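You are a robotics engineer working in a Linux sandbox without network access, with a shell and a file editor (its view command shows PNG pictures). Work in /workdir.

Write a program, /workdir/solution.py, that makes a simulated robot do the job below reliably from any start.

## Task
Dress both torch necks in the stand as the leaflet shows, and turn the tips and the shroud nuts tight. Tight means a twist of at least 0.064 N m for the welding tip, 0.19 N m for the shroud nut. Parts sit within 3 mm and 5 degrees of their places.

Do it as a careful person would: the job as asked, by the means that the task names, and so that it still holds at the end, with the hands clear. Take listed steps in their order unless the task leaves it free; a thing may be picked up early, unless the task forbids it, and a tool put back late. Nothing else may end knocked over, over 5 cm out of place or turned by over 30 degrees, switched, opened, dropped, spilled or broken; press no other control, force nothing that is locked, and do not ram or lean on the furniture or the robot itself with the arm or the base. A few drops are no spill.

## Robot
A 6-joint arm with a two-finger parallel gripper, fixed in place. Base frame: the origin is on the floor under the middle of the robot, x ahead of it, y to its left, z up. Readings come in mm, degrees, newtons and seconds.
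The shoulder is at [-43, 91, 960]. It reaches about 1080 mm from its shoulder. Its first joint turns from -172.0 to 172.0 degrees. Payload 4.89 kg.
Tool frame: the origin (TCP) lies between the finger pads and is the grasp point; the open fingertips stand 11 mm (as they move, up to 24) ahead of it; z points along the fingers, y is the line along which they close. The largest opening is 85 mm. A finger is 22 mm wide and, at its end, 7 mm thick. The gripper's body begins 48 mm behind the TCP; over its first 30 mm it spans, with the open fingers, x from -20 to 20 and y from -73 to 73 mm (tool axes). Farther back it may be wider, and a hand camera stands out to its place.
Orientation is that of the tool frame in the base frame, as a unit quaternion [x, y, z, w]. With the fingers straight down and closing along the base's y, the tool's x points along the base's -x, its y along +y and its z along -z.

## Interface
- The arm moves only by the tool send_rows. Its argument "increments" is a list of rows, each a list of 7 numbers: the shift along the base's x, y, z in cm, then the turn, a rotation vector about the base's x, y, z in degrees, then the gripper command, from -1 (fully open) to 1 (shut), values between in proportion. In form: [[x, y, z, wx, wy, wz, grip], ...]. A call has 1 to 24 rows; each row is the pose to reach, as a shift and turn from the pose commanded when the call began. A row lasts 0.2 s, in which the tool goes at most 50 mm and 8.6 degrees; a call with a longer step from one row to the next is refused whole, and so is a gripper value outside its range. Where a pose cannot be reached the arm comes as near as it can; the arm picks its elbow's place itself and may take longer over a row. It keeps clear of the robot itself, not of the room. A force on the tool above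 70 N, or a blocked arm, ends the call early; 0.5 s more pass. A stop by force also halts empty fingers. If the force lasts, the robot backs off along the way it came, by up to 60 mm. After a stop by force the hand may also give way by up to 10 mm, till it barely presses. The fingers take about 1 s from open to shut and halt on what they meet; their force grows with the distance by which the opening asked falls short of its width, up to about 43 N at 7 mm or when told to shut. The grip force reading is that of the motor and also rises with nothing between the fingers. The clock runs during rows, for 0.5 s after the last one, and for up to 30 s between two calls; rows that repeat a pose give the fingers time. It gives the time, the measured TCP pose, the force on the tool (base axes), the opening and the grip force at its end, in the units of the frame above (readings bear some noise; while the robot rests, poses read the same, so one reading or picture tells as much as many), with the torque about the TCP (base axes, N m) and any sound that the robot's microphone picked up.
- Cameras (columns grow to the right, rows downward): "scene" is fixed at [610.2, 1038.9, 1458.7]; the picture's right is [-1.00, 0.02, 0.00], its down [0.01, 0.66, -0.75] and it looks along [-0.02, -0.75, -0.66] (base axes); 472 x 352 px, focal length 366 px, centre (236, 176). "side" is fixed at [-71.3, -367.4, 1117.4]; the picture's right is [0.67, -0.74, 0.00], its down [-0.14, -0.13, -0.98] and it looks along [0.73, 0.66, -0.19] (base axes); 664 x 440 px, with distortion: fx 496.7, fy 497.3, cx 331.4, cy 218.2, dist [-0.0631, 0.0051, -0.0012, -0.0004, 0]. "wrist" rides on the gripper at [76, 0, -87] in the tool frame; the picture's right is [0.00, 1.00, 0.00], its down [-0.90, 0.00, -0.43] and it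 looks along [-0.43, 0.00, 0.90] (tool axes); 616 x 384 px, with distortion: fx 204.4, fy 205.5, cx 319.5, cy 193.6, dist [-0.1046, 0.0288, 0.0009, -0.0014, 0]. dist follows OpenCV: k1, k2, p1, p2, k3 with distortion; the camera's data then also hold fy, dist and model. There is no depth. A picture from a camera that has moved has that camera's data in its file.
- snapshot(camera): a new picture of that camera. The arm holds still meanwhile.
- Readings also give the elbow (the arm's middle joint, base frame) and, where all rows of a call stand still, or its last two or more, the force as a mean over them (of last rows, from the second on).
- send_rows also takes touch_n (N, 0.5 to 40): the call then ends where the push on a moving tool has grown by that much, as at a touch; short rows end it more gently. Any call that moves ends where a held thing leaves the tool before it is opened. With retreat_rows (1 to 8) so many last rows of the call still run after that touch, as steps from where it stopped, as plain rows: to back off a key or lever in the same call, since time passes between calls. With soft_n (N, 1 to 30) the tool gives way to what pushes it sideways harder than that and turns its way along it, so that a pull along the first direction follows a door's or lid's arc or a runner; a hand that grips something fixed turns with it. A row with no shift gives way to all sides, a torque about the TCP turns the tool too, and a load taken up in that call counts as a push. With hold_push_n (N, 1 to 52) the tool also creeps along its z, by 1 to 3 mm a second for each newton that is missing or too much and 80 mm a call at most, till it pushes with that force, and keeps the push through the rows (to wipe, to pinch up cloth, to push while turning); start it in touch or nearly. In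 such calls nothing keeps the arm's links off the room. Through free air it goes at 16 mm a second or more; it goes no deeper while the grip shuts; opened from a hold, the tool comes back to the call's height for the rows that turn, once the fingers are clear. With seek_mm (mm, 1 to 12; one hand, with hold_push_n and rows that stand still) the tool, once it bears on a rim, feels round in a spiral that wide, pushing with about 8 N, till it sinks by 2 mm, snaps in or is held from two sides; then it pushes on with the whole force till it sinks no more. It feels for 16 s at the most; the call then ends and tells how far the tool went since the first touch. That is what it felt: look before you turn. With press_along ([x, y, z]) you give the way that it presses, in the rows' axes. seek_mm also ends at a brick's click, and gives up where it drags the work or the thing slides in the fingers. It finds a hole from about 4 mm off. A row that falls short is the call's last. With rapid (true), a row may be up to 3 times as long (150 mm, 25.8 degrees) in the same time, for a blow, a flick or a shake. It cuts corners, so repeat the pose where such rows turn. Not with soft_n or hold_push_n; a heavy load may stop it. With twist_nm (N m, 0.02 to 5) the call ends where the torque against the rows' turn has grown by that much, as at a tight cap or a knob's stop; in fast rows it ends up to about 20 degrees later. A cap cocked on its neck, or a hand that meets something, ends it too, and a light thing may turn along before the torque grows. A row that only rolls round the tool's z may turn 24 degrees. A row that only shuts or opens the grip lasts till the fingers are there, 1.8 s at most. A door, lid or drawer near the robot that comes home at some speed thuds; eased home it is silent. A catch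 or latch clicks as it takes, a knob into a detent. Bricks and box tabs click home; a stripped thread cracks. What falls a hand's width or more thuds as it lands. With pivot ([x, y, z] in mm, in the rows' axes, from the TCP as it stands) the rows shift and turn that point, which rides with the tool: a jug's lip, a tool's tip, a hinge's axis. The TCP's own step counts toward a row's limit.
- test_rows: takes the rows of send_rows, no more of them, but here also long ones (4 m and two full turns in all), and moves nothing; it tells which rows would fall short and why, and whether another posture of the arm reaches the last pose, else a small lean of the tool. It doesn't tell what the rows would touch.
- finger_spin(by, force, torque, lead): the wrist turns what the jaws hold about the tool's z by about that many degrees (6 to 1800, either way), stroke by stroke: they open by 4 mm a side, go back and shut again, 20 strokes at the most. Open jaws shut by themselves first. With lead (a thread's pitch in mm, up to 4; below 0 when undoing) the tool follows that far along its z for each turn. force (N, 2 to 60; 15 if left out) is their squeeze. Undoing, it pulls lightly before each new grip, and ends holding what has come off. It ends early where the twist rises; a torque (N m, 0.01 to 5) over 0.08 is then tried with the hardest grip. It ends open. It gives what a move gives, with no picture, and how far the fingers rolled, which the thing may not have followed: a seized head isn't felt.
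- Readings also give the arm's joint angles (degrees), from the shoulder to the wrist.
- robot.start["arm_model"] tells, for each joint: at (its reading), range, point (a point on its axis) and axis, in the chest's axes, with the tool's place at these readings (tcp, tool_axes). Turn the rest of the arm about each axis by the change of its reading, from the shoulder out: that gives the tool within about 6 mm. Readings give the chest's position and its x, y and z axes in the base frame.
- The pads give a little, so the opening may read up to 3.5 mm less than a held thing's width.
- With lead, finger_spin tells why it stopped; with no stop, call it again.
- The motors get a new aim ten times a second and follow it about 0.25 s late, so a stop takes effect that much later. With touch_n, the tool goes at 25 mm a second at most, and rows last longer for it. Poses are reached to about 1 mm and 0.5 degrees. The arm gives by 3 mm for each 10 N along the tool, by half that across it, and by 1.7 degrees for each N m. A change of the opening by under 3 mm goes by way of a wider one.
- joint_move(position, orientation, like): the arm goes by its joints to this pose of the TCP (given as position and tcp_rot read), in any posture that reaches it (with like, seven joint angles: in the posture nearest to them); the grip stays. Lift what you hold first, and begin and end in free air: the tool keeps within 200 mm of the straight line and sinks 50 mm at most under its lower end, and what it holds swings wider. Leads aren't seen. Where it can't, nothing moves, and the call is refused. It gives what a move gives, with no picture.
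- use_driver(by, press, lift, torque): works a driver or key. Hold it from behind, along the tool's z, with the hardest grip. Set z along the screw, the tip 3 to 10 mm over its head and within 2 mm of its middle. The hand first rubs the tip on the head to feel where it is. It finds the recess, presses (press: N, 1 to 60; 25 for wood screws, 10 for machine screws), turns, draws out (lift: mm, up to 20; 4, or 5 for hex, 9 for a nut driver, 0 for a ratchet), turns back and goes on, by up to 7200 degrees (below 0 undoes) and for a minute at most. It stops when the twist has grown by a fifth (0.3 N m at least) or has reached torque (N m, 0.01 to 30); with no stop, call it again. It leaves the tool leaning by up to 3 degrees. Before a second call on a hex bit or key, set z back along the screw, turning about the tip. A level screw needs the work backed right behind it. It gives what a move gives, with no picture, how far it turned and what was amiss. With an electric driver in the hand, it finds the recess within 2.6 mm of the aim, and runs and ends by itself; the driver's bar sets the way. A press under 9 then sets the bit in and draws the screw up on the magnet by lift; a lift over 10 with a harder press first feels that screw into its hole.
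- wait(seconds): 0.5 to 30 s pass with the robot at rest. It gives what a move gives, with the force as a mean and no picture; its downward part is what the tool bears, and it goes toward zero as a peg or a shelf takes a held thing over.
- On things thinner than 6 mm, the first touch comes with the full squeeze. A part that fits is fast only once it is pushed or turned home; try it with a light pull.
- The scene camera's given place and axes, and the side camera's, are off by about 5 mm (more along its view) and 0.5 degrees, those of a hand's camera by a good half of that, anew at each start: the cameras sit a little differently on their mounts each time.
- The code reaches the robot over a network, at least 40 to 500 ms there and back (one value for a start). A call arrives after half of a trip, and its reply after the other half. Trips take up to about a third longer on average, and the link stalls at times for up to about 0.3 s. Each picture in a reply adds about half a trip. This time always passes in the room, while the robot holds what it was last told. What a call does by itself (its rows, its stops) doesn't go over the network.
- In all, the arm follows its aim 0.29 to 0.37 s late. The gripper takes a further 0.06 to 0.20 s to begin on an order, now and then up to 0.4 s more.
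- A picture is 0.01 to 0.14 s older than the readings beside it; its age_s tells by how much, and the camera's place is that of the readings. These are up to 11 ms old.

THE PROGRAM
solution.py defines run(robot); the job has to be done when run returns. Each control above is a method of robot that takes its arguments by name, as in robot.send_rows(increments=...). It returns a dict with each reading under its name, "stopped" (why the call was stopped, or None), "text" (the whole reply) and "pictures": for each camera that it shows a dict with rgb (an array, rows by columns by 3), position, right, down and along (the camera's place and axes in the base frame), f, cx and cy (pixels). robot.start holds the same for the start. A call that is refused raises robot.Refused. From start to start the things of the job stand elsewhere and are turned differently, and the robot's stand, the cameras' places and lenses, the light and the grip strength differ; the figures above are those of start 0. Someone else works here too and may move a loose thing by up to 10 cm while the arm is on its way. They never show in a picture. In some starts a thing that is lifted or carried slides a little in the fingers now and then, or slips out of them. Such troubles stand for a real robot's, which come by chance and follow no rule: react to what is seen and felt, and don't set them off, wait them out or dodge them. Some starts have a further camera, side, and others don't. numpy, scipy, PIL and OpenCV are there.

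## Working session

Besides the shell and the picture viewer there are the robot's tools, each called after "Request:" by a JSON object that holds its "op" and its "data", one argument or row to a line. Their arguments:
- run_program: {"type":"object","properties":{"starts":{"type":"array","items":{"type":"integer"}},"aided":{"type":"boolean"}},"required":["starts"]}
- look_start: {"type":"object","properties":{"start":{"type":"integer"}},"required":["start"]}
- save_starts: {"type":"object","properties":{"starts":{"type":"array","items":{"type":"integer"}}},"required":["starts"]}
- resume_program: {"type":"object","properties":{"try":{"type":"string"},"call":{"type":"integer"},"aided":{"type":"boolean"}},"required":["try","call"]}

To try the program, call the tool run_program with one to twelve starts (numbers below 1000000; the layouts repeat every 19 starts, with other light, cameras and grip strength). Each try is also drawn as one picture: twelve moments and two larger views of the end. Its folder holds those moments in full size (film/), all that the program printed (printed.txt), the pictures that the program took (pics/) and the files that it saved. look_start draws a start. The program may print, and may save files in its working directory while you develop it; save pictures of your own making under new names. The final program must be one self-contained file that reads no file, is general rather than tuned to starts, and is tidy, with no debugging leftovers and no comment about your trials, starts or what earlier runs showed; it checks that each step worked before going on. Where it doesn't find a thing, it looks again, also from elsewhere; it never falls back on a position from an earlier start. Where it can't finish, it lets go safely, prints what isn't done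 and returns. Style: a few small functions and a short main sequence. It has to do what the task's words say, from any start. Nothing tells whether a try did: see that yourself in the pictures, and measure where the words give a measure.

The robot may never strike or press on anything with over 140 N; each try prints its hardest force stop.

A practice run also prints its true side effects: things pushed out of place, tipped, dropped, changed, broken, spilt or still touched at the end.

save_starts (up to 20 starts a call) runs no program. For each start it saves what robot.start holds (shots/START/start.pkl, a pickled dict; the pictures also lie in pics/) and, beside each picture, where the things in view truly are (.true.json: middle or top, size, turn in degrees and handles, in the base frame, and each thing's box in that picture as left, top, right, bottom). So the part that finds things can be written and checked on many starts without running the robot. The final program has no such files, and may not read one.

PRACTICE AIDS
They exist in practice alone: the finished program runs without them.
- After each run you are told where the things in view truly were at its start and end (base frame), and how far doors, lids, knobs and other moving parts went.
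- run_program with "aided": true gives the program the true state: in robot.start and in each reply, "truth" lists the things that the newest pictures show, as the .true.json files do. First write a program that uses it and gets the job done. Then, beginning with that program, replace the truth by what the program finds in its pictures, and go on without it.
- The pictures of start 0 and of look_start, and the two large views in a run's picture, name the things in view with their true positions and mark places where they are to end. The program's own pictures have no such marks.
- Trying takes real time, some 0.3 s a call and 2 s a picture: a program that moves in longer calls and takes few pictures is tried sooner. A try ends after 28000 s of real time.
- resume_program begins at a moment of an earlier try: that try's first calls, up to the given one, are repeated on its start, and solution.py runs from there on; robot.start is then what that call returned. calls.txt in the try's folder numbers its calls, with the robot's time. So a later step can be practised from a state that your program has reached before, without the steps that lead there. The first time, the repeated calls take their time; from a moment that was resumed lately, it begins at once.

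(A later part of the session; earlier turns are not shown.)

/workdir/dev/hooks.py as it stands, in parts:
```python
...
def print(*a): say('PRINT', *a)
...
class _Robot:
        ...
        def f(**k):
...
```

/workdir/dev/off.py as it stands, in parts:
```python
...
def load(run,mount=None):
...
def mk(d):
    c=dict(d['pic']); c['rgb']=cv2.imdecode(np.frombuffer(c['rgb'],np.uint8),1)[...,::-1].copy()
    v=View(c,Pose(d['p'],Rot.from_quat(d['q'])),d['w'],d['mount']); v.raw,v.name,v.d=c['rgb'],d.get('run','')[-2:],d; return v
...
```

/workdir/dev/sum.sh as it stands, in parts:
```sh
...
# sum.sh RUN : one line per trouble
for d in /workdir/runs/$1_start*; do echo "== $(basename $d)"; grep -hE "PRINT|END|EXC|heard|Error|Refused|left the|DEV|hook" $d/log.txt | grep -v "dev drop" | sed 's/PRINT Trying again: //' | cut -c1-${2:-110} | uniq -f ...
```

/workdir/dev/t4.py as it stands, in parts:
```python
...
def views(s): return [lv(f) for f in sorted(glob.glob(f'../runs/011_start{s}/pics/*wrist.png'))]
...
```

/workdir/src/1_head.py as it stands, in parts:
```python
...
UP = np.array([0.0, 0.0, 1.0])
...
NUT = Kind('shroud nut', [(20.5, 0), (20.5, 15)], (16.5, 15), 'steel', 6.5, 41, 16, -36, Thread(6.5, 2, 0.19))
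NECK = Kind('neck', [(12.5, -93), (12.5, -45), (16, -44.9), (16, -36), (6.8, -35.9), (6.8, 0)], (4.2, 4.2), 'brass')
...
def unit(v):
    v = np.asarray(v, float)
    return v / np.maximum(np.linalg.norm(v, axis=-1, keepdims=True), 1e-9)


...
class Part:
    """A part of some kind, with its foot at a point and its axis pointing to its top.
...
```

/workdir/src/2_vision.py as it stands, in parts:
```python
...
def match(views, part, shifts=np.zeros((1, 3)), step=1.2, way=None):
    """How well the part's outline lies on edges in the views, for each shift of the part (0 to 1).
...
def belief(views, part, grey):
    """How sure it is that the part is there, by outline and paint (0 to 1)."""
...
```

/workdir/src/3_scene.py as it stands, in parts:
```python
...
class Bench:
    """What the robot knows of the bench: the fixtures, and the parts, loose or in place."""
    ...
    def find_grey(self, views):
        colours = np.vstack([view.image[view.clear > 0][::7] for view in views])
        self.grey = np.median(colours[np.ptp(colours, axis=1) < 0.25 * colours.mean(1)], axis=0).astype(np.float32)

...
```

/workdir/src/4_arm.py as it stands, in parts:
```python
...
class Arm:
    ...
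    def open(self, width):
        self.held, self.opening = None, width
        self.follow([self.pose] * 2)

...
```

Request:
{"op": "run_program", "data": {
  "starts": [83,84,85,86,88,89,90,91,92,93,94,96],
  "aided": true
}}

```text
start 83: the program ran to its end; ended at 4979 s after 1924 calls; force stops 0; side effects: none; picture: runs/027_start83/film.png
truly, at the start (base frame, mm): neck liner middle [856.0, 91.0, 772.0], turned -122.0 degrees; insulator ring middle [520.0, 612.0, 747.0], turned 175.0 degrees; gas diffuser middle [843.0, 330.0, 750.0], turned -107.0 degrees; spatter guard middle [702.0, 703.0, 747.0], turned -4.0 degrees; gas shroud middle [889.0, 245.0, 776.0], turned 6.0 degrees; neck liner middle [832.0, 53.0, 772.0], turned -122.0 degrees; insulator ring middle [555.0, 383.0, 747.0], turned -76.0 degrees; gas diffuser middle [903.0, 374.0, 750.0], turned -66.0 degrees; spatter guard middle [691.0, 467.0, 747.0], turned 59.0 degrees; gas shroud middle [771.0, 177.0, 776.0], turned 160.0 degrees; welding tip middle [808.0, 15.0, 802.0], turned -32.0 degrees; shroud nut middle [504.0, 46.0, 748.0], turned 52.0 degrees; welding tip middle [785.0, -24.0, 802.0], turned -32.0 degrees; shroud nut middle [628.0, 316.0, 748.0], turned 100.0 degrees
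truly, at the end (base frame, mm): neck liner middle [770.0, 410.0, 840.0], turned -85.0 degrees; insulator ring middle [770.0, 290.0, 847.0], turned 134.0 degrees; gas diffuser middle [770.0, 410.0, 864.0], turned -109.0 degrees; spatter guard middle [770.0, 290.0, 881.0], turned -34.0 degrees; gas shroud middle [770.0, 410.0, 876.0], turned -49.0 degrees; neck liner middle [770.0, 290.0, 840.0], turned -86.0 degrees; insulator ring middle [770.0, 410.0, 847.0], turned -76.0 degrees; gas diffuser middle [770.0, 290.0, 864.0], turned -65.0 degrees; spatter guard middle [770.0, 410.0, 881.0], turned 60.0 degrees; gas shroud middle [770.0, 290.0, 876.0], turned 105.0 degrees; welding tip middle [770.0, 410.0, 890.0], turned 0.0 degrees; shroud nut middle [626.0, 161.0, 761.0], turned 160.0 degrees; welding tip middle [770.0, 290.0, 890.0], turned -2.0 degrees; shroud nut middle [770.0, 410.0, 841.0], turned -163.0 degrees; tip holder middle [819.0, 33.0, 764.0], turned -122.0 degrees; leaflet middle [1069.0, 238.0, 873.0], turned -87.0 degrees

start 84: the program ran to its end; ended at 2311 s after 878 calls; force stops 0; side effects: none; picture: runs/027_start84/film.png
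truly, at the start (base frame, mm): insulator ring middle [875.0, 115.0, 747.0], turned -107.0 degrees; gas diffuser middle [902.0, 213.0, 750.0], turned 118.0 degrees; spatter guard middle [678.0, 298.0, 747.0], turned 84.0 degrees; gas shroud middle [956.0, -190.0, 776.0], turned 103.0 degrees; insulator ring middle [850.0, 268.0, 747.0], turned 10.0 degrees; gas diffuser middle [799.0, 379.0, 750.0], turned 19.0 degrees; spatter guard middle [724.0, 409.0, 747.0], turned 122.0 degrees; gas shroud middle [699.0, -119.0, 776.0], turned 77.0 degrees; welding tip middle [814.0, -78.0, 802.0], turned -14.0 degrees; shroud nut middle [685.0, 42.0, 748.0], turned -148.0 degrees; welding tip middle [804.0, -122.0, 802.0], turned -14.0 degrees; shroud nut middle [651.0, -58.0, 748.0], turned 161.0 degrees
truly, at the end (base frame, mm): insulator ring middle [770.0, 140.0, 847.0], turned -103.0 degrees; gas diffuser middle [770.0, 140.0, 864.0], turned 116.0 degrees; spatter guard middle [770.0, 260.0, 881.0], turned 85.0 degrees; gas shroud middle [770.0, 140.0, 876.0], turned 60.0 degrees; insulator ring middle [770.0, 260.0, 847.0], turned 10.0 degrees; gas diffuser middle [770.0, 260.0, 864.0], turned 4.0 degrees; spatter guard middle [770.0, 140.0, 881.0], turned 107.0 degrees; gas shroud middle [770.0, 260.0, 876.0], turned 105.0 degrees; welding tip middle [770.0, 260.0, 890.0], turned -1.0 degrees; shroud nut middle [770.0, 260.0, 841.0], turned -25.0 degrees; welding tip middle [770.0, 140.0, 890.0], turned 0.0 degrees; shroud nut middle [770.0, 140.0, 841.0], turned 29.0 degrees; tip holder middle [819.0, -57.0, 764.0], turned -104.0 degrees; leaflet middle [1044.0, 262.0, 873.0], turned -86.0 degrees

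start 85: the program ran to its end; ended at 5486 s after 2401 calls; force stops 0; side effects: none; picture: runs/027_start85/film.png
truly, at the start (base frame, mm): insulator ring middle [904.0, 344.0, 747.0], turned -2.0 degrees; gas diffuser middle [894.0, 254.0, 750.0], turned 52.0 degrees; spatter guard middle [586.0, 279.0, 747.0], turned -35.0 degrees; gas shroud middle [683.0, -55.0, 776.0], turned 165.0 degrees; insulator ring middle [686.0, 330.0, 747.0], turned 172.0 degrees; gas diffuser middle [830.0, 459.0, 750.0], turned 159.0 degrees; spatter guard middle [664.0, 191.0, 747.0], turned 37.0 degrees; gas shroud middle [695.0, 38.0, 776.0], turned 27.0 degrees; welding tip middle [862.0, -44.0, 802.0], turned -13.0 degrees; shroud nut middle [672.0, 123.0, 748.0], turned -49.0 degrees; welding tip middle [852.0, -88.0, 802.0], turned -13.0 degrees; shroud nut middle [659.0, 265.0, 748.0], turned 143.0 degrees
truly, at the end (base frame, mm): insulator ring middle [770.0, 190.0, 847.0], turned 0.0 degrees; gas diffuser middle [769.0, 310.0, 864.0], turned 55.0 degrees; spatter guard middle [769.0, 190.0, 881.0], turned -50.0 degrees; gas shroud middle [769.0, 190.0, 876.0], turned -180.0 degrees; insulator ring middle [770.0, 310.0, 847.0], turned 173.0 degrees; gas diffuser middle [770.0, 190.0, 864.0], turned 144.0 degrees; spatter guard middle [770.0, 310.0, 881.0], turned 53.0 degrees; gas shroud middle [770.0, 310.0, 876.0], turned 12.0 degrees; welding tip middle [770.0, 310.0, 890.0], turned 15.0 degrees; shroud nut middle [770.0, 310.0, 841.0], turned 31.0 degrees; welding tip middle [770.0, 190.0, 890.0], turned 68.0 degrees; shroud nut middle [608.0, 261.0, 761.0], turned -40.0 degrees; tip holder middle [866.0, -22.0, 764.0], turned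 -103.0 degrees; leaflet middle [1053.0, 288.0, 873.0], turned -92.0 degrees

start 86: the program ran to its end; ended at 2562 s after 1080 calls; force stops 0; side effects: none; picture: runs/027_start86/film.png
truly, at the start (base frame, mm): insulator ring middle [774.0, 558.0, 747.0], turned 155.0 degrees; gas diffuser middle [665.0, 486.0, 750.0], turned 46.0 degrees; spatter guard middle [688.0, 655.0, 747.0], turned -8.0 degrees; gas shroud middle [824.0, -78.0, 776.0], turned 54.0 degrees; insulator ring middle [592.0, 533.0, 747.0], turned 51.0 degrees; gas diffuser middle [830.0, 549.0, 750.0], turned 142.0 degrees; spatter guard middle [648.0, 609.0, 747.0], turned 110.0 degrees; gas shroud middle [814.0, 1.0, 776.0], turned 160.0 degrees; welding tip middle [889.0, 126.0, 802.0], turned 9.0 degrees; shroud nut middle [706.0, 126.0, 748.0], turned -123.0 degrees; welding tip middle [897.0, 82.0, 802.0], turned 9.0 degrees; shroud nut middle [607.0, 77.0, 748.0], turned 12.0 degrees
truly, at the end (base frame, mm): insulator ring middle [770.0, 460.0, 847.0], turned 155.0 degrees; gas diffuser middle [770.0, 340.0, 864.0], turned 27.0 degrees; spatter guard middle [770.0, 340.0, 881.0], turned -33.0 degrees; gas shroud middle [770.0, 340.0, 876.0], turned 39.0 degrees; insulator ring middle [770.0, 340.0, 847.0], turned 32.0 degrees; gas diffuser middle [770.0, 460.0, 864.0], turned 155.0 degrees; spatter guard middle [770.0, 460.0, 881.0], turned 98.0 degrees; gas shroud middle [771.0, 460.0, 876.0], turned 44.0 degrees; welding tip middle [770.0, 460.0, 890.0], turned -151.0 degrees; shroud nut middle [770.0, 460.0, 841.0], turned 22.0 degrees; welding tip middle [770.0, 340.0, 890.0], turned 62.0 degrees; shroud nut middle [770.0, 340.0, 841.0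], turned 125.0 degrees; tip holder middle [886.0, 149.0, 764.0], turned -81.0 degrees; leaflet middle [1036.0, 523.0, 873.0], turned -82.0 degrees

start 88: the program ran to its end; ended at 1171 s after 454 calls; force stops 0; side effects: none; picture: runs/027_start88/film.png
truly, at the start (base frame, mm): insulator ring middle [591.0, 409.0, 747.0], turned 146.0 degrees; gas diffuser middle [862.0, 295.0, 750.0], turned 64.0 degrees; spatter guard middle [798.0, 364.0, 747.0], turned -101.0 degrees; gas shroud middle [584.0, 124.0, 776.0], turned 45.0 degrees; insulator ring middle [556.0, 477.0, 747.0], turned 59.0 degrees; gas diffuser middle [804.0, 646.0, 750.0], turned 43.0 degrees; spatter guard middle [649.0, 435.0, 747.0], turned 33.0 degrees; gas shroud middle [604.0, -46.0, 776.0], turned 138.0 degrees; welding tip middle [802.0, 100.0, 802.0], turned -18.0 degrees; shroud nut middle [697.0, 87.0, 748.0], turned -165.0 degrees; welding tip middle [788.0, 57.0, 802.0], turned -18.0 degrees; shroud nut middle [654.0, 286.0, 748.0], turned -12.0 degrees
truly, at the end (base frame, mm): insulator ring middle [720.0, 360.0, 847.0], turned 141.0 degrees; gas diffuser middle [720.0, 360.0, 864.0], turned 64.0 degrees; spatter guard middle [798.0, 364.0, 747.0], turned -101.0 degrees; gas shroud middle [584.0, 124.0, 776.0], turned 45.0 degrees; insulator ring middle [720.0, 240.0, 847.0], turned 28.0 degrees; gas diffuser middle [720.0, 240.0, 864.0], turned 14.0 degrees; spatter guard middle [649.0, 435.0, 747.0], turned 33.0 degrees; gas shroud middle [604.0, -46.0, 776.0], turned 138.0 degrees; welding tip middle [785.0, 236.0, 746.0], turned -11.0 degrees; shroud nut middle [697.0, 87.0, 748.0], turned -165.0 degrees; welding tip middle [720.0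, 360.0, 890.0], turned 0.0 degrees; shroud nut middle [654.0, 286.0, 748.0], turned -12.0 degrees; leaflet middle [997.0, 368.0, 873.0], turned -92.0 degrees; tip holder middle [809.0, 122.0, 764.0], turned -108.0 degrees

start 89: the program ran to its end; ended at 679 s after 278 calls; force stops 0; side effects: none; picture: runs/027_start89/film.png
truly, at the start (base frame, mm): neck liner middle [662.0, 47.0, 772.0], turned -103.0 degrees; insulator ring middle [562.0, 100.0, 747.0], turned 105.0 degrees; gas diffuser middle [656.0, 498.0, 750.0], turned -21.0 degrees; spatter guard middle [509.0, 491.0, 747.0], turned -142.0 degrees; gas shroud middle [758.0, -116.0, 776.0], turned -131.0 degrees; neck liner middle [651.0, 3.0, 772.0], turned -103.0 degrees; insulator ring middle [754.0, 243.0, 747.0], turned 127.0 degrees; gas diffuser middle [612.0, 417.0, 750.0], turned -143.0 degrees; spatter guard middle [565.0, 558.0, 747.0], turned 175.0 degrees; gas shroud middle [568.0, 274.0, 776.0], turned -157.0 degrees; welding tip middle [641.0, -41.0, 802.0], turned -13.0 degrees; shroud nut middle [766.0, 148.0, 748.0], turned 126.0 degrees; welding tip middle [631.0, -85.0, 802.0], turned -13.0 degrees; shroud nut middle [427.0, -17.0, 748.0], turned 19.0 degrees
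truly, at the end (base frame, mm): neck liner middle [670.0, 310.0, 840.0], turned -76.0 degrees; insulator ring middle [562.0, 100.0, 747.0], turned 105.0 degrees; gas diffuser middle [656.0, 498.0, 750.0], turned -21.0 degrees; spatter guard middle [509.0, 491.0, 747.0], turned -142.0 degrees; gas shroud middle [758.0, -116.0, 776.0], turned -131.0 degrees; neck liner middle [684.0, 108.0, 743.0], turned 124.0 degrees; insulator ring middle [754.0, 243.0, 747.0], turned 127.0 degrees; gas diffuser middle [612.0, 417.0, 750.0], turned -143.0 degrees; spatter guard middle [565.0, 558.0, 747.0], turned 175.0 degrees; gas shroud middle [568.0, 274.0, 776.0], turned -157.0 degrees; welding tip middle [641.0, -41.0, 802.0], turned -13.0 degrees; shroud nut middle [470.0, 181.0, 748.0], turned 138.0 degrees; welding tip middle [631.0, -85.0, 802.0], turned -13.0 degrees; shroud nut middle [427.0, -17.0, 748.0], turned 19.0 degrees; tip holder middle [646.0, -19.0, 764.0], turned -103.0 degrees

start 90: the program ran to its end; ended at 2805 s after 1183 calls; force stops 0; side effects: none; picture: runs/027_start90/film.png
truly, at the start (base frame, mm): neck liner middle [832.0, 212.0, 772.0], turned -91.0 degrees; insulator ring middle [892.0, 600.0, 747.0], turned -103.0 degrees; gas diffuser middle [682.0, 477.0, 750.0], turned 20.0 degrees; spatter guard middle [648.0, 622.0, 747.0], turned -88.0 degrees; gas shroud middle [734.0, 238.0, 776.0], turned -178.0 degrees; neck liner middle [831.0, 167.0, 772.0], turned -91.0 degrees; insulator ring middle [689.0, 397.0, 747.0], turned -21.0 degrees; gas diffuser middle [774.0, 588.0, 750.0], turned 76.0 degrees; spatter guard middle [844.0, 531.0, 747.0], turned -129.0 degrees; gas shroud middle [705.0, 152.0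, 776.0], turned -175.0 degrees; welding tip middle [830.0, 122.0, 802.0], turned -1.0 degrees; shroud nut middle [854.0, -25.0, 748.0], turned -37.0 degrees; welding tip middle [830.0, 77.0, 802.0], turned -1.0 degrees; shroud nut middle [608.0, -17.0, 748.0], turned 135.0 degrees
truly, at the end (base frame, mm): neck liner middle [770.0, 340.0, 840.0], turned -180.0 degrees; insulator ring middle [770.0, 340.0, 847.0], turned -119.0 degrees; gas diffuser middle [770.0, 460.0, 864.0], turned 20.0 degrees; spatter guard middle [770.0, 340.0, 881.0], turned -109.0 degrees; gas shroud middle [770.0, 460.0, 876.0], turned -179.0 degrees; neck liner middle [770.0, 460.0, 840.0], turned -98.0 degrees; insulator ring middle [770.0, 460.0, 847.0], turned -20.0 degrees; gas diffuser middle [770.0, 340.0, 864.0], turned 59.0 degrees; spatter guard middle [770.0, 460.0, 881.0], turned -128.0 degrees; gas shroud middle [770.0, 340.0, 876.0], turned 132.0 degrees; welding tip middle [770.0, 460.0, 890.0], turned -109.0 degrees; shroud nut middle [770.0, 460.0, 841.0], turned 98.0 degrees; welding tip middle [770.0, 340.0, 890.0], turned -176.0 degrees; shroud nut middle [770.0, 340.0, 841.0], turned 21.0 degrees; leaflet middle [1007.0, 323.0, 873.0], turned -88.0 degrees; tip holder middle [831.0, 144.0, 764.0], turned -91.0 degrees

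start 91: the program ran to its end; ended at 2243 s after 930 calls; force stops 0; side effects: none; picture: runs/027_start91/film.png
truly, at the start (base frame, mm): insulator ring middle [803.0, 419.0, 747.0], turned 28.0 degrees; gas diffuser middle [674.0, 460.0, 750.0], turned 165.0 degrees; spatter guard middle [804.0, 629.0, 747.0], turned 141.0 degrees; gas shroud middle [576.0, 265.0, 776.0], turned -15.0 degrees; insulator ring middle [624.0, 482.0, 747.0], turned 139.0 degrees; gas diffuser middle [576.0, 363.0, 750.0], turned 2.0 degrees; spatter guard middle [831.0, 271.0, 747.0], turned 130.0 degrees; gas shroud middle [862.0, -115.0, 776.0], turned -105.0 degrees; welding tip middle [784.0, -28.0, 802.0], turned 16.0 degrees; shroud nut middle [634.0, 182.0, 748.0], turned 37.0 degrees; welding tip middle [797.0, -71.0, 802.0], turned 16.0 degrees; shroud nut middle [831.0, 332.0, 748.0], turned -176.0 degrees
truly, at the end (base frame, mm): insulator ring middle [720.0, 360.0, 847.0], turned 30.0 degrees; gas diffuser middle [720.0, 360.0, 864.0], turned 151.0 degrees; spatter guard middle [720.0, 240.0, 881.0], turned 107.0 degrees; gas shroud middle [720.0, 360.0, 876.0], turned -102.0 degrees; insulator ring middle [720.0, 240.0, 847.0], turned 116.0 degrees; gas diffuser middle [720.0, 240.0, 864.0], turned -13.0 degrees; gas shroud middle [720.0, 240.0, 876.0], turned -118.0 degrees; welding tip middle [720.0, 360.0, 890.0], turned 45.0 degrees; shroud nut middle [720.0, 240.0, 841.0], turned -96.0 degrees; welding tip middle [720.0, 240.0, 890.0], turned 45.0 degrees; shroud nut middle [720.0, 360.0, 841.0], turned 28.0 degrees; leaflet middle [998.0, 358.0, 873.0], turned -86.0 degrees; tip holder middle [778.0, -7.0, 764.0], turned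 -74.0 degrees

start 92: the program ran to its end; ended at 3915 s after 1566 calls; force stops 0; side effects: none; picture: runs/027_start92/film.png
truly, at the start (base frame, mm): neck liner middle [715.0, 107.0, 772.0], turned -73.0 degrees; insulator ring middle [793.0, 361.0, 747.0], turned 140.0 degrees; gas diffuser middle [725.0, 473.0, 750.0], turned -3.0 degrees; spatter guard middle [504.0, 290.0, 747.0], turned 54.0 degrees; gas shroud middle [725.0, 173.0, 776.0], turned 17.0 degrees; neck liner middle [729.0, 64.0, 772.0], turned -73.0 degrees; insulator ring middle [660.0, 562.0, 747.0], turned 118.0 degrees; gas diffuser middle [748.0, 301.0, 750.0], turned 77.0 degrees; spatter guard middle [700.0, 653.0, 747.0], turned -77.0 degrees; gas shroud middle [558.0, -130.0, 776.0], turned -28.0 degrees; welding tip middle [742.0, 21.0, 802.0], turned 17.0 degrees; shroud nut middle [512.0, 111.0, 748.0], turned -149.0 degrees; welding tip middle [755.0, -22.0, 802.0], turned 17.0 degrees; shroud nut middle [592.0, 247.0, 748.0], turned -68.0 degrees; tip holder middle [735.0, 43.0, 764.0], turned -73.0 degrees
truly, at the end (base frame, mm): neck liner middle [670.0, 360.0, 840.0], turned -60.0 degrees; insulator ring middle [670.0, 360.0, 847.0], turned 144.0 degrees; gas diffuser middle [670.0, 361.0, 864.0], turned -2.0 degrees; spatter guard middle [504.0, 290.0, 747.0], turned 54.0 degrees; gas shroud middle [725.0, 173.0, 776.0], turned 17.0 degrees; neck liner middle [670.0, 240.0, 840.0], turned -53.0 degrees; insulator ring middle [670.0, 239.0, 847.0], turned 89.0 degrees; gas diffuser middle [670.0, 240.0, 864.0], turned 107.0 degrees; spatter guard middle [700.0, 653.0, 747.0], turned -77.0 degrees; gas shroud middle [558.0, -130.0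, 776.0], turned -28.0 degrees; welding tip middle [725.0, 171.0, 760.0], turned -11.0 degrees; shroud nut middle [512.0, 111.0, 748.0], turned -149.0 degrees; welding tip middle [670.0, 360.0, 890.0], turned 45.0 degrees; shroud nut middle [592.0, 247.0, 748.0], turned -68.0 degrees; tip holder middle [735.0, 42.0, 764.0], turned -73.0 degrees; leaflet middle [955.0, 363.0, 873.0], turned -93.0 degrees

start 93: the program ran to its end; ended at 1386 s after 661 calls; force stops 0; side effects: none; picture: runs/027_start93/film.png
truly, at the start (base frame, mm): neck liner middle [672.0, -493.0, 772.0], turned -157.0 degrees; insulator ring middle [810.0, -204.0, 747.0], turned -70.0 degrees; gas diffuser middle [721.0, -269.0, 750.0], turned 164.0 degrees; spatter guard middle [1052.0, -164.0, 747.0], turned 158.0 degrees; gas shroud middle [546.0, -381.0, 776.0], turned -28.0 degrees; neck liner middle [630.0, -511.0, 772.0], turned -157.0 degrees; insulator ring middle [837.0, -462.0, 747.0], turned 55.0 degrees; gas diffuser middle [924.0, -231.0, 750.0], turned 1.0 degrees; spatter guard middle [943.0, -369.0, 747.0], turned -137.0 degrees; gas shroud middle [633.0, -281.0, 776.0], turned 114.0 degrees; welding tip middle [589.0, -528.0, 802.0], turned -67.0 degrees; shroud nut middle [459.0, -596.0, 748.0], turned -47.0 degrees; welding tip middle [547.0, -545.0, 802.0], turned -67.0 degrees; shroud nut middle [615.0, -650.0, 748.0], turned 140.0 degrees; tip holder middle [610.0, -519.0, 764.0], turned -157.0 degrees
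truly, at the end (base frame, mm): neck liner middle [835.0, -325.0, 840.0], turned -136.0 degrees; insulator ring middle [835.0, -325.0, 847.0], turned -90.0 degrees; gas diffuser middle [835.0, -325.0, 864.0], turned 166.0 degrees; spatter guard middle [1052.0, -164.0, 747.0], turned 158.0 degrees; gas shroud middle [546.0, -381.0, 776.0], turned -28.0 degrees; neck liner middle [750.0, -410.0, 840.0], turned -145.0 degrees; insulator ring middle [750.0, -410.0, 847.0], turned 165.0 degrees; gas diffuser middle [750.0, -410.0, 864.0], turned -14.0 degrees; spatter guard middle [943.0, -369.0, 747.0], turned -137.0 degrees; gas shroud middle [633.0, -281.0, 776.0], turned 114.0 degrees; welding tip middle [834.0, -325.0, 890.0], turned -45.0 degrees; shroud nut middle [459.0, -596.0, 748.0], turned -47.0 degrees; welding tip middle [695.0, -446.0, 753.0], turned 128.0 degrees; shroud nut middle [615.0, -650.0, 748.0], turned 140.0 degrees; tip holder middle [610.0, -519.0, 764.0], turned -157.0 degrees; leaflet middle [976.0, -549.0, 873.0], turned -136.0 degrees

start 94: the program ran to its end; ended at 2407 s after 895 calls; force stops 0; side effects: none; picture: runs/027_start94/film.png
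truly, at the start (base frame, mm): neck liner middle [766.0, 31.0, 772.0], turned -83.0 degrees; insulator ring middle [608.0, 295.0, 747.0], turned 53.0 degrees; gas diffuser middle [704.0, 485.0, 750.0], turned -103.0 degrees; spatter guard middle [618.0, 458.0, 747.0], turned 31.0 degrees; gas shroud middle [662.0, 83.0, 776.0], turned -93.0 degrees; neck liner middle [772.0, -14.0, 772.0], turned -83.0 degrees; insulator ring middle [552.0, 407.0, 747.0], turned 166.0 degrees; gas diffuser middle [748.0, 462.0, 750.0], turned -165.0 degrees; spatter guard middle [810.0, 87.0, 747.0], turned -52.0 degrees; gas shroud middle [695.0, -57.0, 776.0], turned 52.0 degrees; welding tip middle [778.0, -58.0, 802.0], turned 7.0 degrees; shroud nut middle [603.0, -100.0, 748.0], turned -173.0 degrees; welding tip middle [784.0, -103.0, 802.0], turned 7.0 degrees; shroud nut middle [553.0, -19.0, 748.0], turned 16.0 degrees
truly, at the end (base frame, mm): neck liner middle [720.0, 310.0, 840.0], turned -19.0 degrees; insulator ring middle [720.0, 310.0, 847.0], turned -71.0 degrees; gas diffuser middle [720.0, 190.0, 864.0], turned -134.0 degrees; spatter guard middle [720.0, 310.0, 881.0], turned 11.0 degrees; gas shroud middle [720.0, 310.0, 876.0], turned 110.0 degrees; neck liner middle [720.0, 190.0, 840.0], turned -95.0 degrees; insulator ring middle [720.0, 190.0, 847.0], turned 136.0 degrees; gas diffuser middle [720.0, 310.0, 864.0], turned 180.0 degrees; spatter guard middle [720.0, 190.0, 881.0], turned -38.0 degrees; gas shroud middle [720.0, 190.0, 876.0], turned -37.0 degrees; welding tip middle [720.0, 190.0, 890.0], turned 119.0 degrees; shroud nut middle [720.0, 190.0, 841.0], turned -54.0 degrees; welding tip middle [720.0, 310.0, 890.0], turned 45.0 degrees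; shroud nut middle [720.0, 310.0, 841.0], turned -167.0 degrees; leaflet middle [974.0, 294.0, 873.0], turned -89.0 degrees; tip holder middle [775.0, -36.0, 764.0], turned -83.0 degrees

start 96: the program ran to its end; ended at 1937 s after 785 calls; force stops 0; side effects: none; picture: runs/027_start96/film.png
truly, at the start (base frame, mm): insulator ring middle [628.0, 290.0, 747.0], turned 137.0 degrees; gas diffuser middle [833.0, 330.0, 750.0], turned -179.0 degrees; spatter guard middle [544.0, 357.0, 747.0], turned -47.0 degrees; gas shroud middle [781.0, 280.0, 776.0], turned 46.0 degrees; insulator ring middle [634.0, 376.0, 747.0], turned -80.0 degrees; gas diffuser middle [818.0, 383.0, 750.0], turned -59.0 degrees; spatter guard middle [475.0, 436.0, 747.0], turned -62.0 degrees; gas shroud middle [804.0, 148.0, 776.0], turned 66.0 degrees; welding tip middle [823.0, -41.0, 802.0], turned 16.0 degrees; shroud nut middle [629.0, -112.0, 748.0], turned -56.0 degrees; welding tip middle [836.0, -84.0, 802.0], turned 16.0 degrees; shroud nut middle [780.0, -168.0, 748.0], turned -51.0 degrees
truly, at the end (base frame, mm): insulator ring middle [720.0, 310.0, 847.0], turned 137.0 degrees; gas diffuser middle [721.0, 310.0, 864.0], turned -179.0 degrees; spatter guard middle [720.0, 310.0, 881.0], turned -44.0 degrees; gas shroud middle [720.0, 310.0, 876.0], turned -17.0 degrees; insulator ring middle [720.0, 190.0, 847.0], turned -109.0 degrees; gas diffuser middle [720.0, 190.0, 864.0], turned -69.0 degrees; spatter guard middle [720.0, 190.0, 881.0], turned -85.0 degrees; gas shroud middle [720.0, 190.0, 876.0], turned -24.0 degrees; welding tip middle [720.0, 310.0, 890.0], turned 45.0 degrees; shroud nut middle [720.0, 310.0, 841.0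], turned 70.0 degrees; welding tip middle [720.0, 190.0, 890.0], turned 30.0 degrees; shroud nut middle [720.0, 190.0, 841.0], turned -32.0 degrees; leaflet middle [996.0, 223.0, 873.0], turned -95.0 degrees; tip holder middle [818.0, -19.0, 764.0], turned -74.0 degrees
```

```bash
cd /workdir; for d in runs/027_start*; do echo "== $(basename $d) drops: $(grep 'DEV DROP' $d/log.txt | awk '{printf "%s ", $5}')"; grep -hE "PRINT|EXC|Error|Refused|hook" $d/log.txt | grep -v "dev drop" | sed 's/PRINT Trying again: //' | cut -c1-70 | uniq -f1 | head -7; done
```

```text
== 027_start83 drops: liner tip guard shroud shroud nut nut 
 431.4 the insulator ring slipped.
1533.8 the gas shroud slipped.
1978.6 the shroud nut slipped.
2294.1 no shroud nut is at hand.
4971.2 PRINT Giving up: the shroud nut could not be fitted. Not fitted
== 027_start84 drops: liner liner diffuser tip guard shroud nut 
 319.8 the fingers missed the neck liner.
2309.1 PRINT Both necks are dressed, and their tips and nuts are tight
== 027_start85 drops: ring diffuser tip nut nut 
1015.0 the welding tip doesn't go onto the neck.
1337.3 the welding tip slipped.
2173.6 no shroud nut is at hand.
5479.5 PRINT Giving up: the shroud nut could not be fitted. Not fitted
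== 027_start86 drops: liner ring diffuser tip tip shroud nut 
1233.6 the welding tip doesn't go onto the neck.
1405.6 the fingers missed the welding tip.
1557.9 the welding tip slipped.
2560.5 PRINT Both necks are dressed, and their tips and nuts are tight
== 027_start88 drops: ring tip 
 890.4 there is no room to grip the welding tip.
1164.7 PRINT Giving up: the welding tip could not be fitted. Not fitte
== 027_start89 drops: liner 
 336.8 the fingers missed the shroud nut.
 488.1 there is no room to grip the neck liner.
 674.3 PRINT Giving up: the neck liner could not be fitted. Not fitted
== 027_start90 drops: liner ring tip tip guard shroud nut 
 331.6 the fingers missed the neck liner.
 668.8 the neck liner slipped.
 954.5 the fingers missed the insulator ring.
1805.8 the welding tip slipped.
2803.8 PRINT Both necks are dressed, and their tips and nuts are tight
== 027_start91 drops: ring diffuser guard shroud nut 
 407.3 the insulator ring is no longer where it was.
1634.9 the shroud nut doesn't go down on the neck.
2241.6 PRINT Both necks are dressed, and their tips and nuts are tight
== 027_start92 drops: ring diffuser tip 
1271.5 no welding tip is at hand.
3908.3 PRINT Giving up: the welding tip could not be fitted. Not fitte
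== 027_start93 drops: ring ring diffuser tip 
1208.2 there is no room to grip the welding tip.
1383.1 PRINT Giving up: the welding tip could not be fitted. Not fitte
== 027_start94 drops: ring tip tip guard nut 
1024.1 the fingers missed the welding tip.
1261.1 the welding tip doesn't come tight.
2405.5 PRINT Both necks are dressed, and their tips and nuts are tight
== 027_start96 drops: guard guard nut nut 
 422.4 the gas diffuser is no longer where it was.
1935.4 PRINT Both necks are dressed, and their tips and nuts are tight
```

```bash
cd /workdir && for s in 83 85; do awk '/DEV DROP shroud nut/{n++} n>=2' runs/027_start$s/log.txt | head -9 | cut -c1-200; done; OMP_NUM_THREADS=1 python3 dev/t29.py 027_start88 027_start89 027_start93; grep -h -m2 "plan NONE" runs/027_start{88,89,93}/log.txt; grep -hB1 -m1 "plan NONE" runs/027_start{88,89,93}/log.txt | grep add;  cat dev/t21.py
```

```text
2106.3 DEV DROP shroud nut [760.05 280.85 962.23]
2108.2 PRINT Trying again: dev drop.
2117.9   on neck False
2137.0 search shroud nut True [(0.67, [672.0, 197.0, 747.0], -1.0), (0.67, [672.0, 197.0, 747.0], -1.0), (0.54, [333.0, 29.0, 760.0], -0.0), (0.4, [343.0, 33.0, 760.0], -0.0)]
2191.9   belief 0.64 shroud nut [672.6 197.7 747.4] ax [-0. -0. -1.] TRUE d=[-0.4 -0.3  0.4] tilt 180
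2191.9 add True shroud nut [672.6 197.7 747.4] ax [-0. -0. -1.] TRUE d=[-0.4 -0.3  0.4] tilt 180
2191.9  plan NONE shroud nut [672.6 197.7 747.4] ax [-0. -0. -1.]
2191.9  plan axis [-0.71 -0.    0.71] w 41 roll 123 156
2217.2   belief 0.64 shroud nut [671.9 198.4 747.4] ax [-0. -0. -1.] TRUE d=[-1.1  0.4  0.4] tilt 180
2002.7 DEV DROP shroud nut [690.61 259.74 816.22]
2004.6 PRINT Trying again: dev drop.
2018.4   on neck False
2036.6 search shroud nut True [(0.62, [700.0, 253.0, 748.0], 1.0), (0.62, [700.0, 253.0, 748.0], 1.0), (0.56, [330.0, 31.0, 761.0], -0.0), (0.52, [336.0, 34.0, 761.0], -0.0)]
2085.3   belief 0.60 shroud nut [700.2 253.4 747.4] ax [-0.01  0.   -1.  ] TRUE d=[-0.8  0.4  0.4] tilt 180
2085.3 add True shroud nut [700.2 253.4 747.4] ax [-0.01  0.   -1.  ] TRUE d=[-0.8  0.4  0.4] tilt 180
2085.3  plan NONE shroud nut [700.2 253.4 747.4] ax [-0.01  0.   -1.  ]
2085.3  plan axis [ 0.71 -0.    0.71] w 41 roll -10 43
2109.2   belief 0.44 shroud nut [699.2 253.4 747.4] ax [-0.01  0.   -1.  ] TRUE d=[-1.8  0.4  0.4] tilt 180
027_start88 base [ 59.9   0.  960.1] welding tip [785.9 235.7 746.1] [('insulator ring', [720.0, 240.0, 847.0]), ('gas diffuser', [720.0, 240.0, 864.0])]
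   all, hand free, reachable, all ok [42  0 34  0] least overlap 2.1 0s
   all, hand free, reachable, all ok [648   2 441   0] least overlap 0.9 4s
027_start89 base [ 59.9   0.2 960. ] neck liner [682.9 107.9 742.8] [('shroud nut', [766.0, 148.0, 748.0])]
   all, hand free, reachable, all ok [42  0 42  0] least overlap 3.7 0s
   all, hand free, reachable, all ok [440   4 422   4] least overlap -28.8 2s
027_start93 base [ 60.    0.1 960. ] insulator ring [ 827.1 -456.6  751.6] [('neck liner', [750.0, -410.0, 840.0])]
   all, hand free, reachable, all ok [84 19 21  0] least overlap 36.0 0s
   all, hand free, reachable, all ok [942 398 493 140] least overlap -31.9 5s
 706.0  plan NONE welding tip [785.9 235.7 746.1] ax [0.21 0.98 0.06]
 890.4  plan NONE welding tip [785.9 235.7 746.1] ax [0.21 0.98 0.06]
 305.7  plan NONE neck liner [682.9 107.9 742.8] ax [-0.8  -0.6   0.04]
 305.7  plan NONE neck liner [682.9 107.9 742.8] ax [-0.8  -0.6   0.04]
 426.4  plan NONE insulator ring [ 827.1 -456.6  751.6] ax [-0.87  0.49 -0.02]
1187.0  plan NONE welding tip [ 695.  -445.7  752.8] ax [0.65 0.68 0.35]
 706.0 add True welding tip [785.9 235.7 746.1] ax [0.21 0.98 0.06] TRUE d=[ 0.9 -0.3  0.1] tilt 90
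 305.7 add True neck liner [682.9 107.9 742.8] ax [-0.8  -0.6   0.04] TRUE d=[-1.1 -0.1 -0.2] tilt 88
 426.4 add True insulator ring [ 827.1 -456.6  751.6] ax [-0.87  0.49 -0.02] TRUE d=[0.1 0.4 0.6] tilt 90
exec(open('/workdir/dev/off.py').read())
V=load(sys.argv[1]); tag=sys.argv[2]; at=np.array(eval(sys.argv[3]),float); t0,t1=eval(sys.argv[4])
ims=[crop(v,[],half=64,s=3,at=at) for v in V if tag in v.tag and t0<v.d['t']<t1]
sheet(ims[:8],4)
```

```bash
cd /workdir && for s in 83 85; do awk '/DEV DROP shroud nut/{n++} n>=2' runs/027_start$s/log.txt | sed -n 10,20p | cut -c1-200; done; sed -n '/305.7 add/,$p' runs/027_start89/log.txt | head -24 | cut -c1-150 | uniq -f1;  OMP_NUM_THREADS=1 python3 dev/t21.py 027_start85 inspect 608,261,761 2120,2260
```

```text
2217.2  plan axis [0.71 0.   0.71] w 41 roll 123 43
2294.1   belief 0.20 shroud nut [626.3 160.1 761.2] ax [-0.34 -0.94 -0.01] TRUE d=[ 0.3 -0.9  0.2] tilt 90
2294.1 PRINT Trying again: no shroud nut is at hand.
2311.7   on neck False
2331.9 search shroud nut True [(0.39, [627.0, 160.0, 760.0], -0.0), (0.39, [627.0, 160.0, 760.0], -0.0), (0.38, [333.0, -4.0, 760.0], -0.0), (0.32, [817.0, 456.0, 772.0], -0.0)]
2374.2   belief 0.19 shroud nut [626.3 160.2 760.3] ax [-0.34 -0.94 -0.02] TRUE d=[ 0.3 -0.8 -0.7] tilt 90
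2401.9   belief 0.01 shroud nut [330.2   4.5 760.3] ax [ 0.94 -0.   -0.33] TRUE d=[-295.8 -156.5   -0.7] tilt 90
2427.9   belief 0.06 shroud nut [326.   94.7 759.8] ax [-0.99  0.01  0.15] TRUE d=[-300.   -66.3   -1.2] tilt 90
2467.1   belief 0.02 shroud nut [812.3 439.6 762.1] ax [-1.    0.    0.03] TRUE d=[ 42.3  29.6 -78.9] tilt 0
2525.9 search shroud nut True [(0.48, [625.0, 160.0, 760.0], -0.0), (0.4, [621.0, 161.0, 760.0], -0.0), (0.36, [981.0, 233.0, 760.0], 0.0), (0.36, [981.0, 233.0, 760.0], 0.0)]
2595.8   belief 0.05 shroud nut [735.1 439.3 772.7] ax [ 1.    0.02 -0.08] TRUE d=[-34.9  29.3 -68.3] tilt 0
2109.2  plan axis [ 0.71 -0.    0.71] w 41 roll -10 21
2173.6   belief 0.17 shroud nut [607.9 261.1 761.7] ax [-0.65 -0.76  0.01] TRUE d=[-0.1  0.1  0.7] tilt 90
2173.6 PRINT Trying again: no shroud nut is at hand.
2194.9   on neck False
2212.5 search shroud nut True [(0.4, [963.0, 93.0, 761.0], 0.0), (0.34, [608.0, 261.0, 761.0], 0.0), (0.34, [608.0, 261.0, 761.0], 0.0), (0.3, [953.0, 98.0, 761.0], 0.0)]
2258.2   belief 0.16 shroud nut [607.6 260.7 761.4] ax [-0.63 -0.77  0.01] TRUE d=[-0.4 -0.3  0.4] tilt 90
2292.7   belief 0.04 shroud nut [744.4 307.2 805.2] ax [-0.97  0.    0.22] TRUE d=[-25.6  -2.8 -35.8] tilt 0
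2325.9   belief 0.03 shroud nut [739.2 188.7 803.3] ax [-1.    0.01  0.05] TRUE d=[ -30.8 -121.3  -37.7] tilt 0
2358.5   belief 0.00 shroud nut [322.9 240.3 761.8] ax [-0.95  0.3  -0.01] TRUE d=[-285.1  -20.7    0.8] tilt 90
2411.7 search shroud nut True [(0.46, [607.0, 261.0, 761.0], 0.0), (0.46, [607.0, 261.0, 761.0], 0.0), (0.4, [966.0, 416.0, 761.0], 0.0), (0.37, [953.0, 112.0, 761.0], 0.0)]
2477.1   belief 0.02 shroud nut [733.6 192.7 764. ] ax [-0.99 -0.01  0.15] TRUE d=[125.6 -68.3   3. ] tilt 90
 305.7 add True neck liner [682.9 107.9 742.8] ax [-0.8  -0.6   0.04] TRUE d=[-1.1 -0.1 -0.2] tilt 88
 305.7  plan NONE neck liner [682.9 107.9 742.8] ax [-0.8  -0.6   0.04]
 305.7  plan axis [ 0.  0. -1.] w 41 roll 134 129
 323.6   belief 0.58 shroud nut [764.9 147.7 747.7] ax [0. 0. 1.] TRUE d=[-1.1 -0.3 -0.3] tilt 0
 323.6  plan axis [ 0.  0. -1.] w 41 roll 134 129
 336.8 PRINT Trying again: the fingers missed the shroud nut.
 345.7   on neck False
 365.5 search shroud nut True [(0.7, [717.0, 59.0, 748.0], 1.0), (0.7, [717.0, 59.0, 748.0], 1.0), (0.56, [424.0, -18.0, 748.0], -1.0), (0.51, [778.0,
 414.5   belief 0.63 shroud nut [717.3  59.4 748. ] ax [0.02 0.02 1.  ] TRUE d=[-0.7  0.4  0. ] tilt 0
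 414.5 add True shroud nut [717.3  59.4 748. ] ax [0.02 0.02 1.  ] TRUE d=[-0.7  0.4  0. ] tilt 0
 414.5  plan NONE neck liner [682.9 107.9 742.8] ax [-0.8  -0.6   0.04]
 414.5  plan axis [-0.  0. -1.] w 41 roll 21 129
 432.7   belief 0.54 shroud nut [717.6  59.6 748. ] ax [0.01 0.02 1.  ] TRUE d=[-0.4  0.6  0. ] tilt 0
 432.7  plan axis [ 0. -0. -1.] w 41 roll 21 24
 488.1   belief 0.63 shroud nut [468.9 180.7 747.7] ax [0.01 0.01 1.  ] TRUE d=[-1.1 -0.3 -0.3] tilt 0
 488.1 add True shroud nut [468.9 180.7 747.7] ax [0.01 0.01 1.  ] TRUE d=[-1.1 -0.3 -0.3] tilt 0
 488.1  plan NONE neck liner [682.9 107.9 742.8] ax [-0.8  -0.6   0.04]
 488.1 PRINT Trying again: there is no room to grip the neck liner.
 510.1   on neck False
 529.4  plan NONE neck liner [682.9 107.9 742.8] ax [-0.8  -0.6   0.04]
```

View /tmp/a.png

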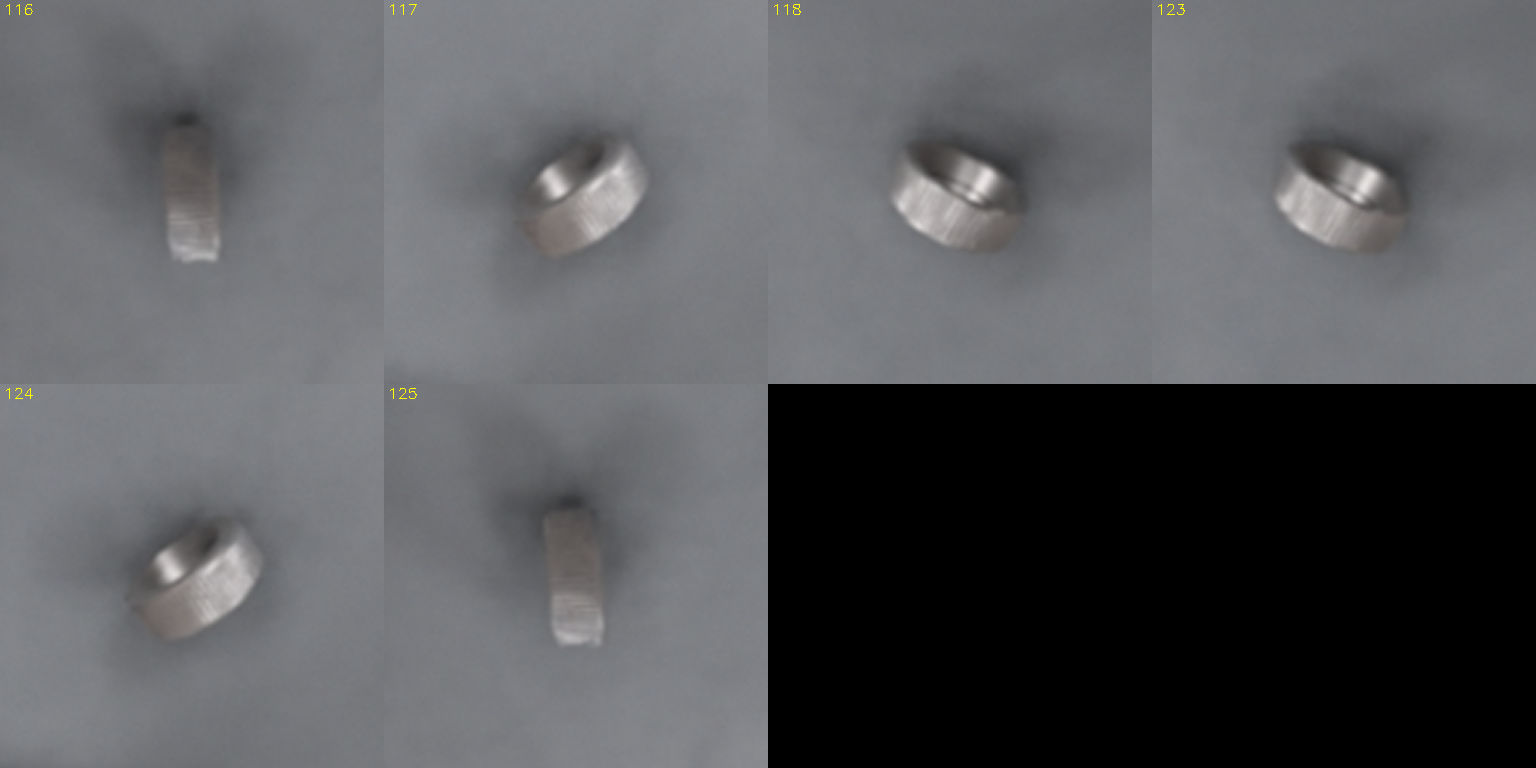

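```bash
cd /workdir && cat > dev/t32.py <<'E'
exec(open('/workdir/dev/t28.py').read().split("if __name__")[0])
for run in sys.argv[1:]:
    L=open(f'runs/{run}/log.txt').read(); f=lambda s:np.array(s.split(),float)
    ev=[(float(m[1]),f(m[3]),f(m[4]),np.linalg.norm(f(m[5]))) for m in re.finditer(r'([\d.]+)   belief ([\d.]+) shroud nut \[(.*?)\] ax \[(.*?)\] TRUE d=\[(.*?)\]',L)]
    fh=open(f'runs/{run}/views.pk','rb'); D=[]
    while True:
        try: D.append(pickle.load(fh))
        except EOFError: break
    b=Bench(); b.find_grey([mk(d) for d in D[:7]])
    for t,mid,ax,err in ev[:22]:
        ds=[d for d in D if d['t']<=t+0.1]; ds=ds[-3:] if 'inspect' in ds[-1]['tag'] else ds[-1:]; vs=[mk(d) for d in ds]; p=Part(NECK,UP); p=Part(NUT,mid-unit(ax)*7.5,ax)
        m=[match([v],p)[0] for v in vs]; bl=belief(vs,p,b.grey)
        print(run,'TRUE ' if err<4 else 'false',mid.round(),ax[2],'match %.2f'%match(vs,p)[0],np.round(m,2),'paint %.2f'%(bl/match(vs,p)[0]*0.2),[round(float(belief([v],p,b.grey)),2) for v in vs])
E
OMP_NUM_THREADS=1 python3 dev/t32.py 027_start83 027_start85 | awk '$2=="TRUE" || $0 ~ /match 0.(2[0-9]|[3-9])/'
```

```text
027_start83 TRUE  [628. 316. 747.] 1.0 match 0.69 [0.69] paint 0.20 [0.69]
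027_start83 TRUE  [627. 316. 748.] 1.0 match 0.65 [0.66 0.64 0.64] paint 0.20 [0.66, 0.64, 0.64]
027_start83 TRUE  [628. 316. 748.] 1.0 match 0.65 [0.65] paint 0.20 [0.65]
027_start83 TRUE  [504.  46. 747.] 1.0 match 0.66 [0.66] paint 0.20 [0.66]
027_start83 TRUE  [716. 244. 752.] 0.99 match 0.55 [0.4  0.7  0.54] paint 0.20 [0.4, 0.7, 0.54]
027_start83 false [720. 245. 752.] 0.99 match 0.54 [0.54] paint 0.20 [0.54]
027_start83 TRUE  [673. 198. 747.] -1.0 match 0.64 [0.66 0.62 0.63] paint 0.20 [0.66, 0.62, 0.63]
027_start83 TRUE  [672. 198. 747.] -1.0 match 0.64 [0.64] paint 0.20 [0.64]
027_start83 TRUE  [626. 160. 761.] -0.01 match 0.38 [0.44 0.33 0.37] paint 0.10 [0.2, 0.19, 0.2]
027_start83 TRUE  [626. 160. 760.] -0.02 match 0.37 [0.36 0.33 0.42] paint 0.10 [0.19, 0.2, 0.17]
027_start83 false [330.   4. 760.] -0.33 match 0.25 [0.49 0.08 0.18] paint 0.01 [0.05, 0.0, 0.0]
027_start83 false [326.  95. 760.] 0.15 match 0.25 [0.41 0.07 0.26] paint 0.04 [0.2, 0.01, 0.01]
027_start83 false [812. 440. 762.] 0.03 match 0.27 [0.31 0.1  0.39] paint 0.02 [0.08, 0.0, 0.01]
027_start83 false [735. 439. 773.] -0.08 match 0.24 [0.05 0.17 0.49] paint 0.03 [0.0, 0.02, 0.18]
027_start83 false [736. 287. 772.] 0.18 match 0.28 [0.46 0.2  0.18] paint 0.03 [0.0, 0.08, 0.04]
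027_start83 false [814. 346. 772.] -0.07 match 0.26 [0.25 0.14 0.4 ] paint 0.00 [0.0, 0.0, 0.0]
027_start83 false [813. 409. 762.] -0.09 match 0.27 [0.28 0.11 0.43] paint 0.00 [0.0, 0.01, 0.0]
027_start83 false [741. 405. 795.] 0.19 match 0.23 [0.42 0.2  0.08] paint 0.03 [0.05, 0.06, 0.0]
027_start83 false [ 670. -388.  759.] 0.0 match 0.23 [0.04 0.11 0.53] paint 0.02 [0.0, 0.0, 0.32]
027_start85 TRUE  [658. 265. 748.] 1.0 match 0.61 [0.61] paint 0.20 [0.61]
027_start85 TRUE  [701. 260. 748.] -1.0 match 0.58 [0.59 0.57 0.59] paint 0.20 [0.59, 0.57, 0.59]
027_start85 TRUE  [671. 123. 748.] 1.0 match 0.62 [0.62] paint 0.20 [0.62]
027_start85 TRUE  [700. 260. 748.] -1.0 match 0.52 [0.52] paint 0.15 [0.38]
027_start85 TRUE  [700. 253. 747.] -1.0 match 0.60 [0.62 0.58 0.6 ] paint 0.20 [0.62, 0.58, 0.6]
027_start85 TRUE  [699. 253. 747.] -1.0 match 0.53 [0.53] paint 0.16 [0.43]
027_start85 TRUE  [608. 261. 762.] 0.01 match 0.34 [0.32 0.35 0.34] paint 0.10 [0.12, 0.2, 0.21]
027_start85 TRUE  [608. 261. 761.] 0.01 match 0.32 [0.36 0.35 0.26] paint 0.09 [0.2, 0.18, 0.08]
027_start85 false [744. 307. 805.] 0.22 match 0.25 [0.12 0.25 0.38] paint 0.03 [0.02, 0.04, 0.02]
027_start85 false [739. 189. 803.] 0.05 match 0.22 [0.19 0.31 0.16] paint 0.02 [0.0, 0.08, 0.02]
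027_start85 false [734. 193. 764.] 0.15 match 0.31 [0.33 0.18 0.43] paint 0.01 [0.02, 0.07, 0.0]
027_start85 false [968. 415. 760.] 0.02 match 0.35 [0.36 0.21 0.47] paint 0.16 [0.23, 0.09, 0.47]
027_start85 false [ 591. -456.  759.] -0.03 match 0.23 [0.35 0.21 0.13] paint 0.03 [0.03, 0.05, 0.02]
027_start85 false [893.  70. 809.] -0.05 match 0.23 [0.31 0.24 0.13] paint 0.00 [0.0, 0.0, 0.0]
027_start85 false [823. 246. 763.] 0.22 match 0.22 [0.25 0.09 0.31] paint 0.00 [0.0, 0.0, 0.0]
027_start85 false [948. 292. 762.] 0.02 match 0.33 [0.57 0.15 0.27] paint 0.00 [0.0, 0.05, 0.0]
027_start85 TRUE  [608. 261. 762.] 0.0 match 0.32 [0.24 0.35 0.37] paint 0.10 [0.06, 0.2, 0.23]
027_start85 false [968. 415. 760.] -0.0 match 0.33 [0.35 0.19 0.45] paint 0.09 [0.22, 0.05, 0.22]
```

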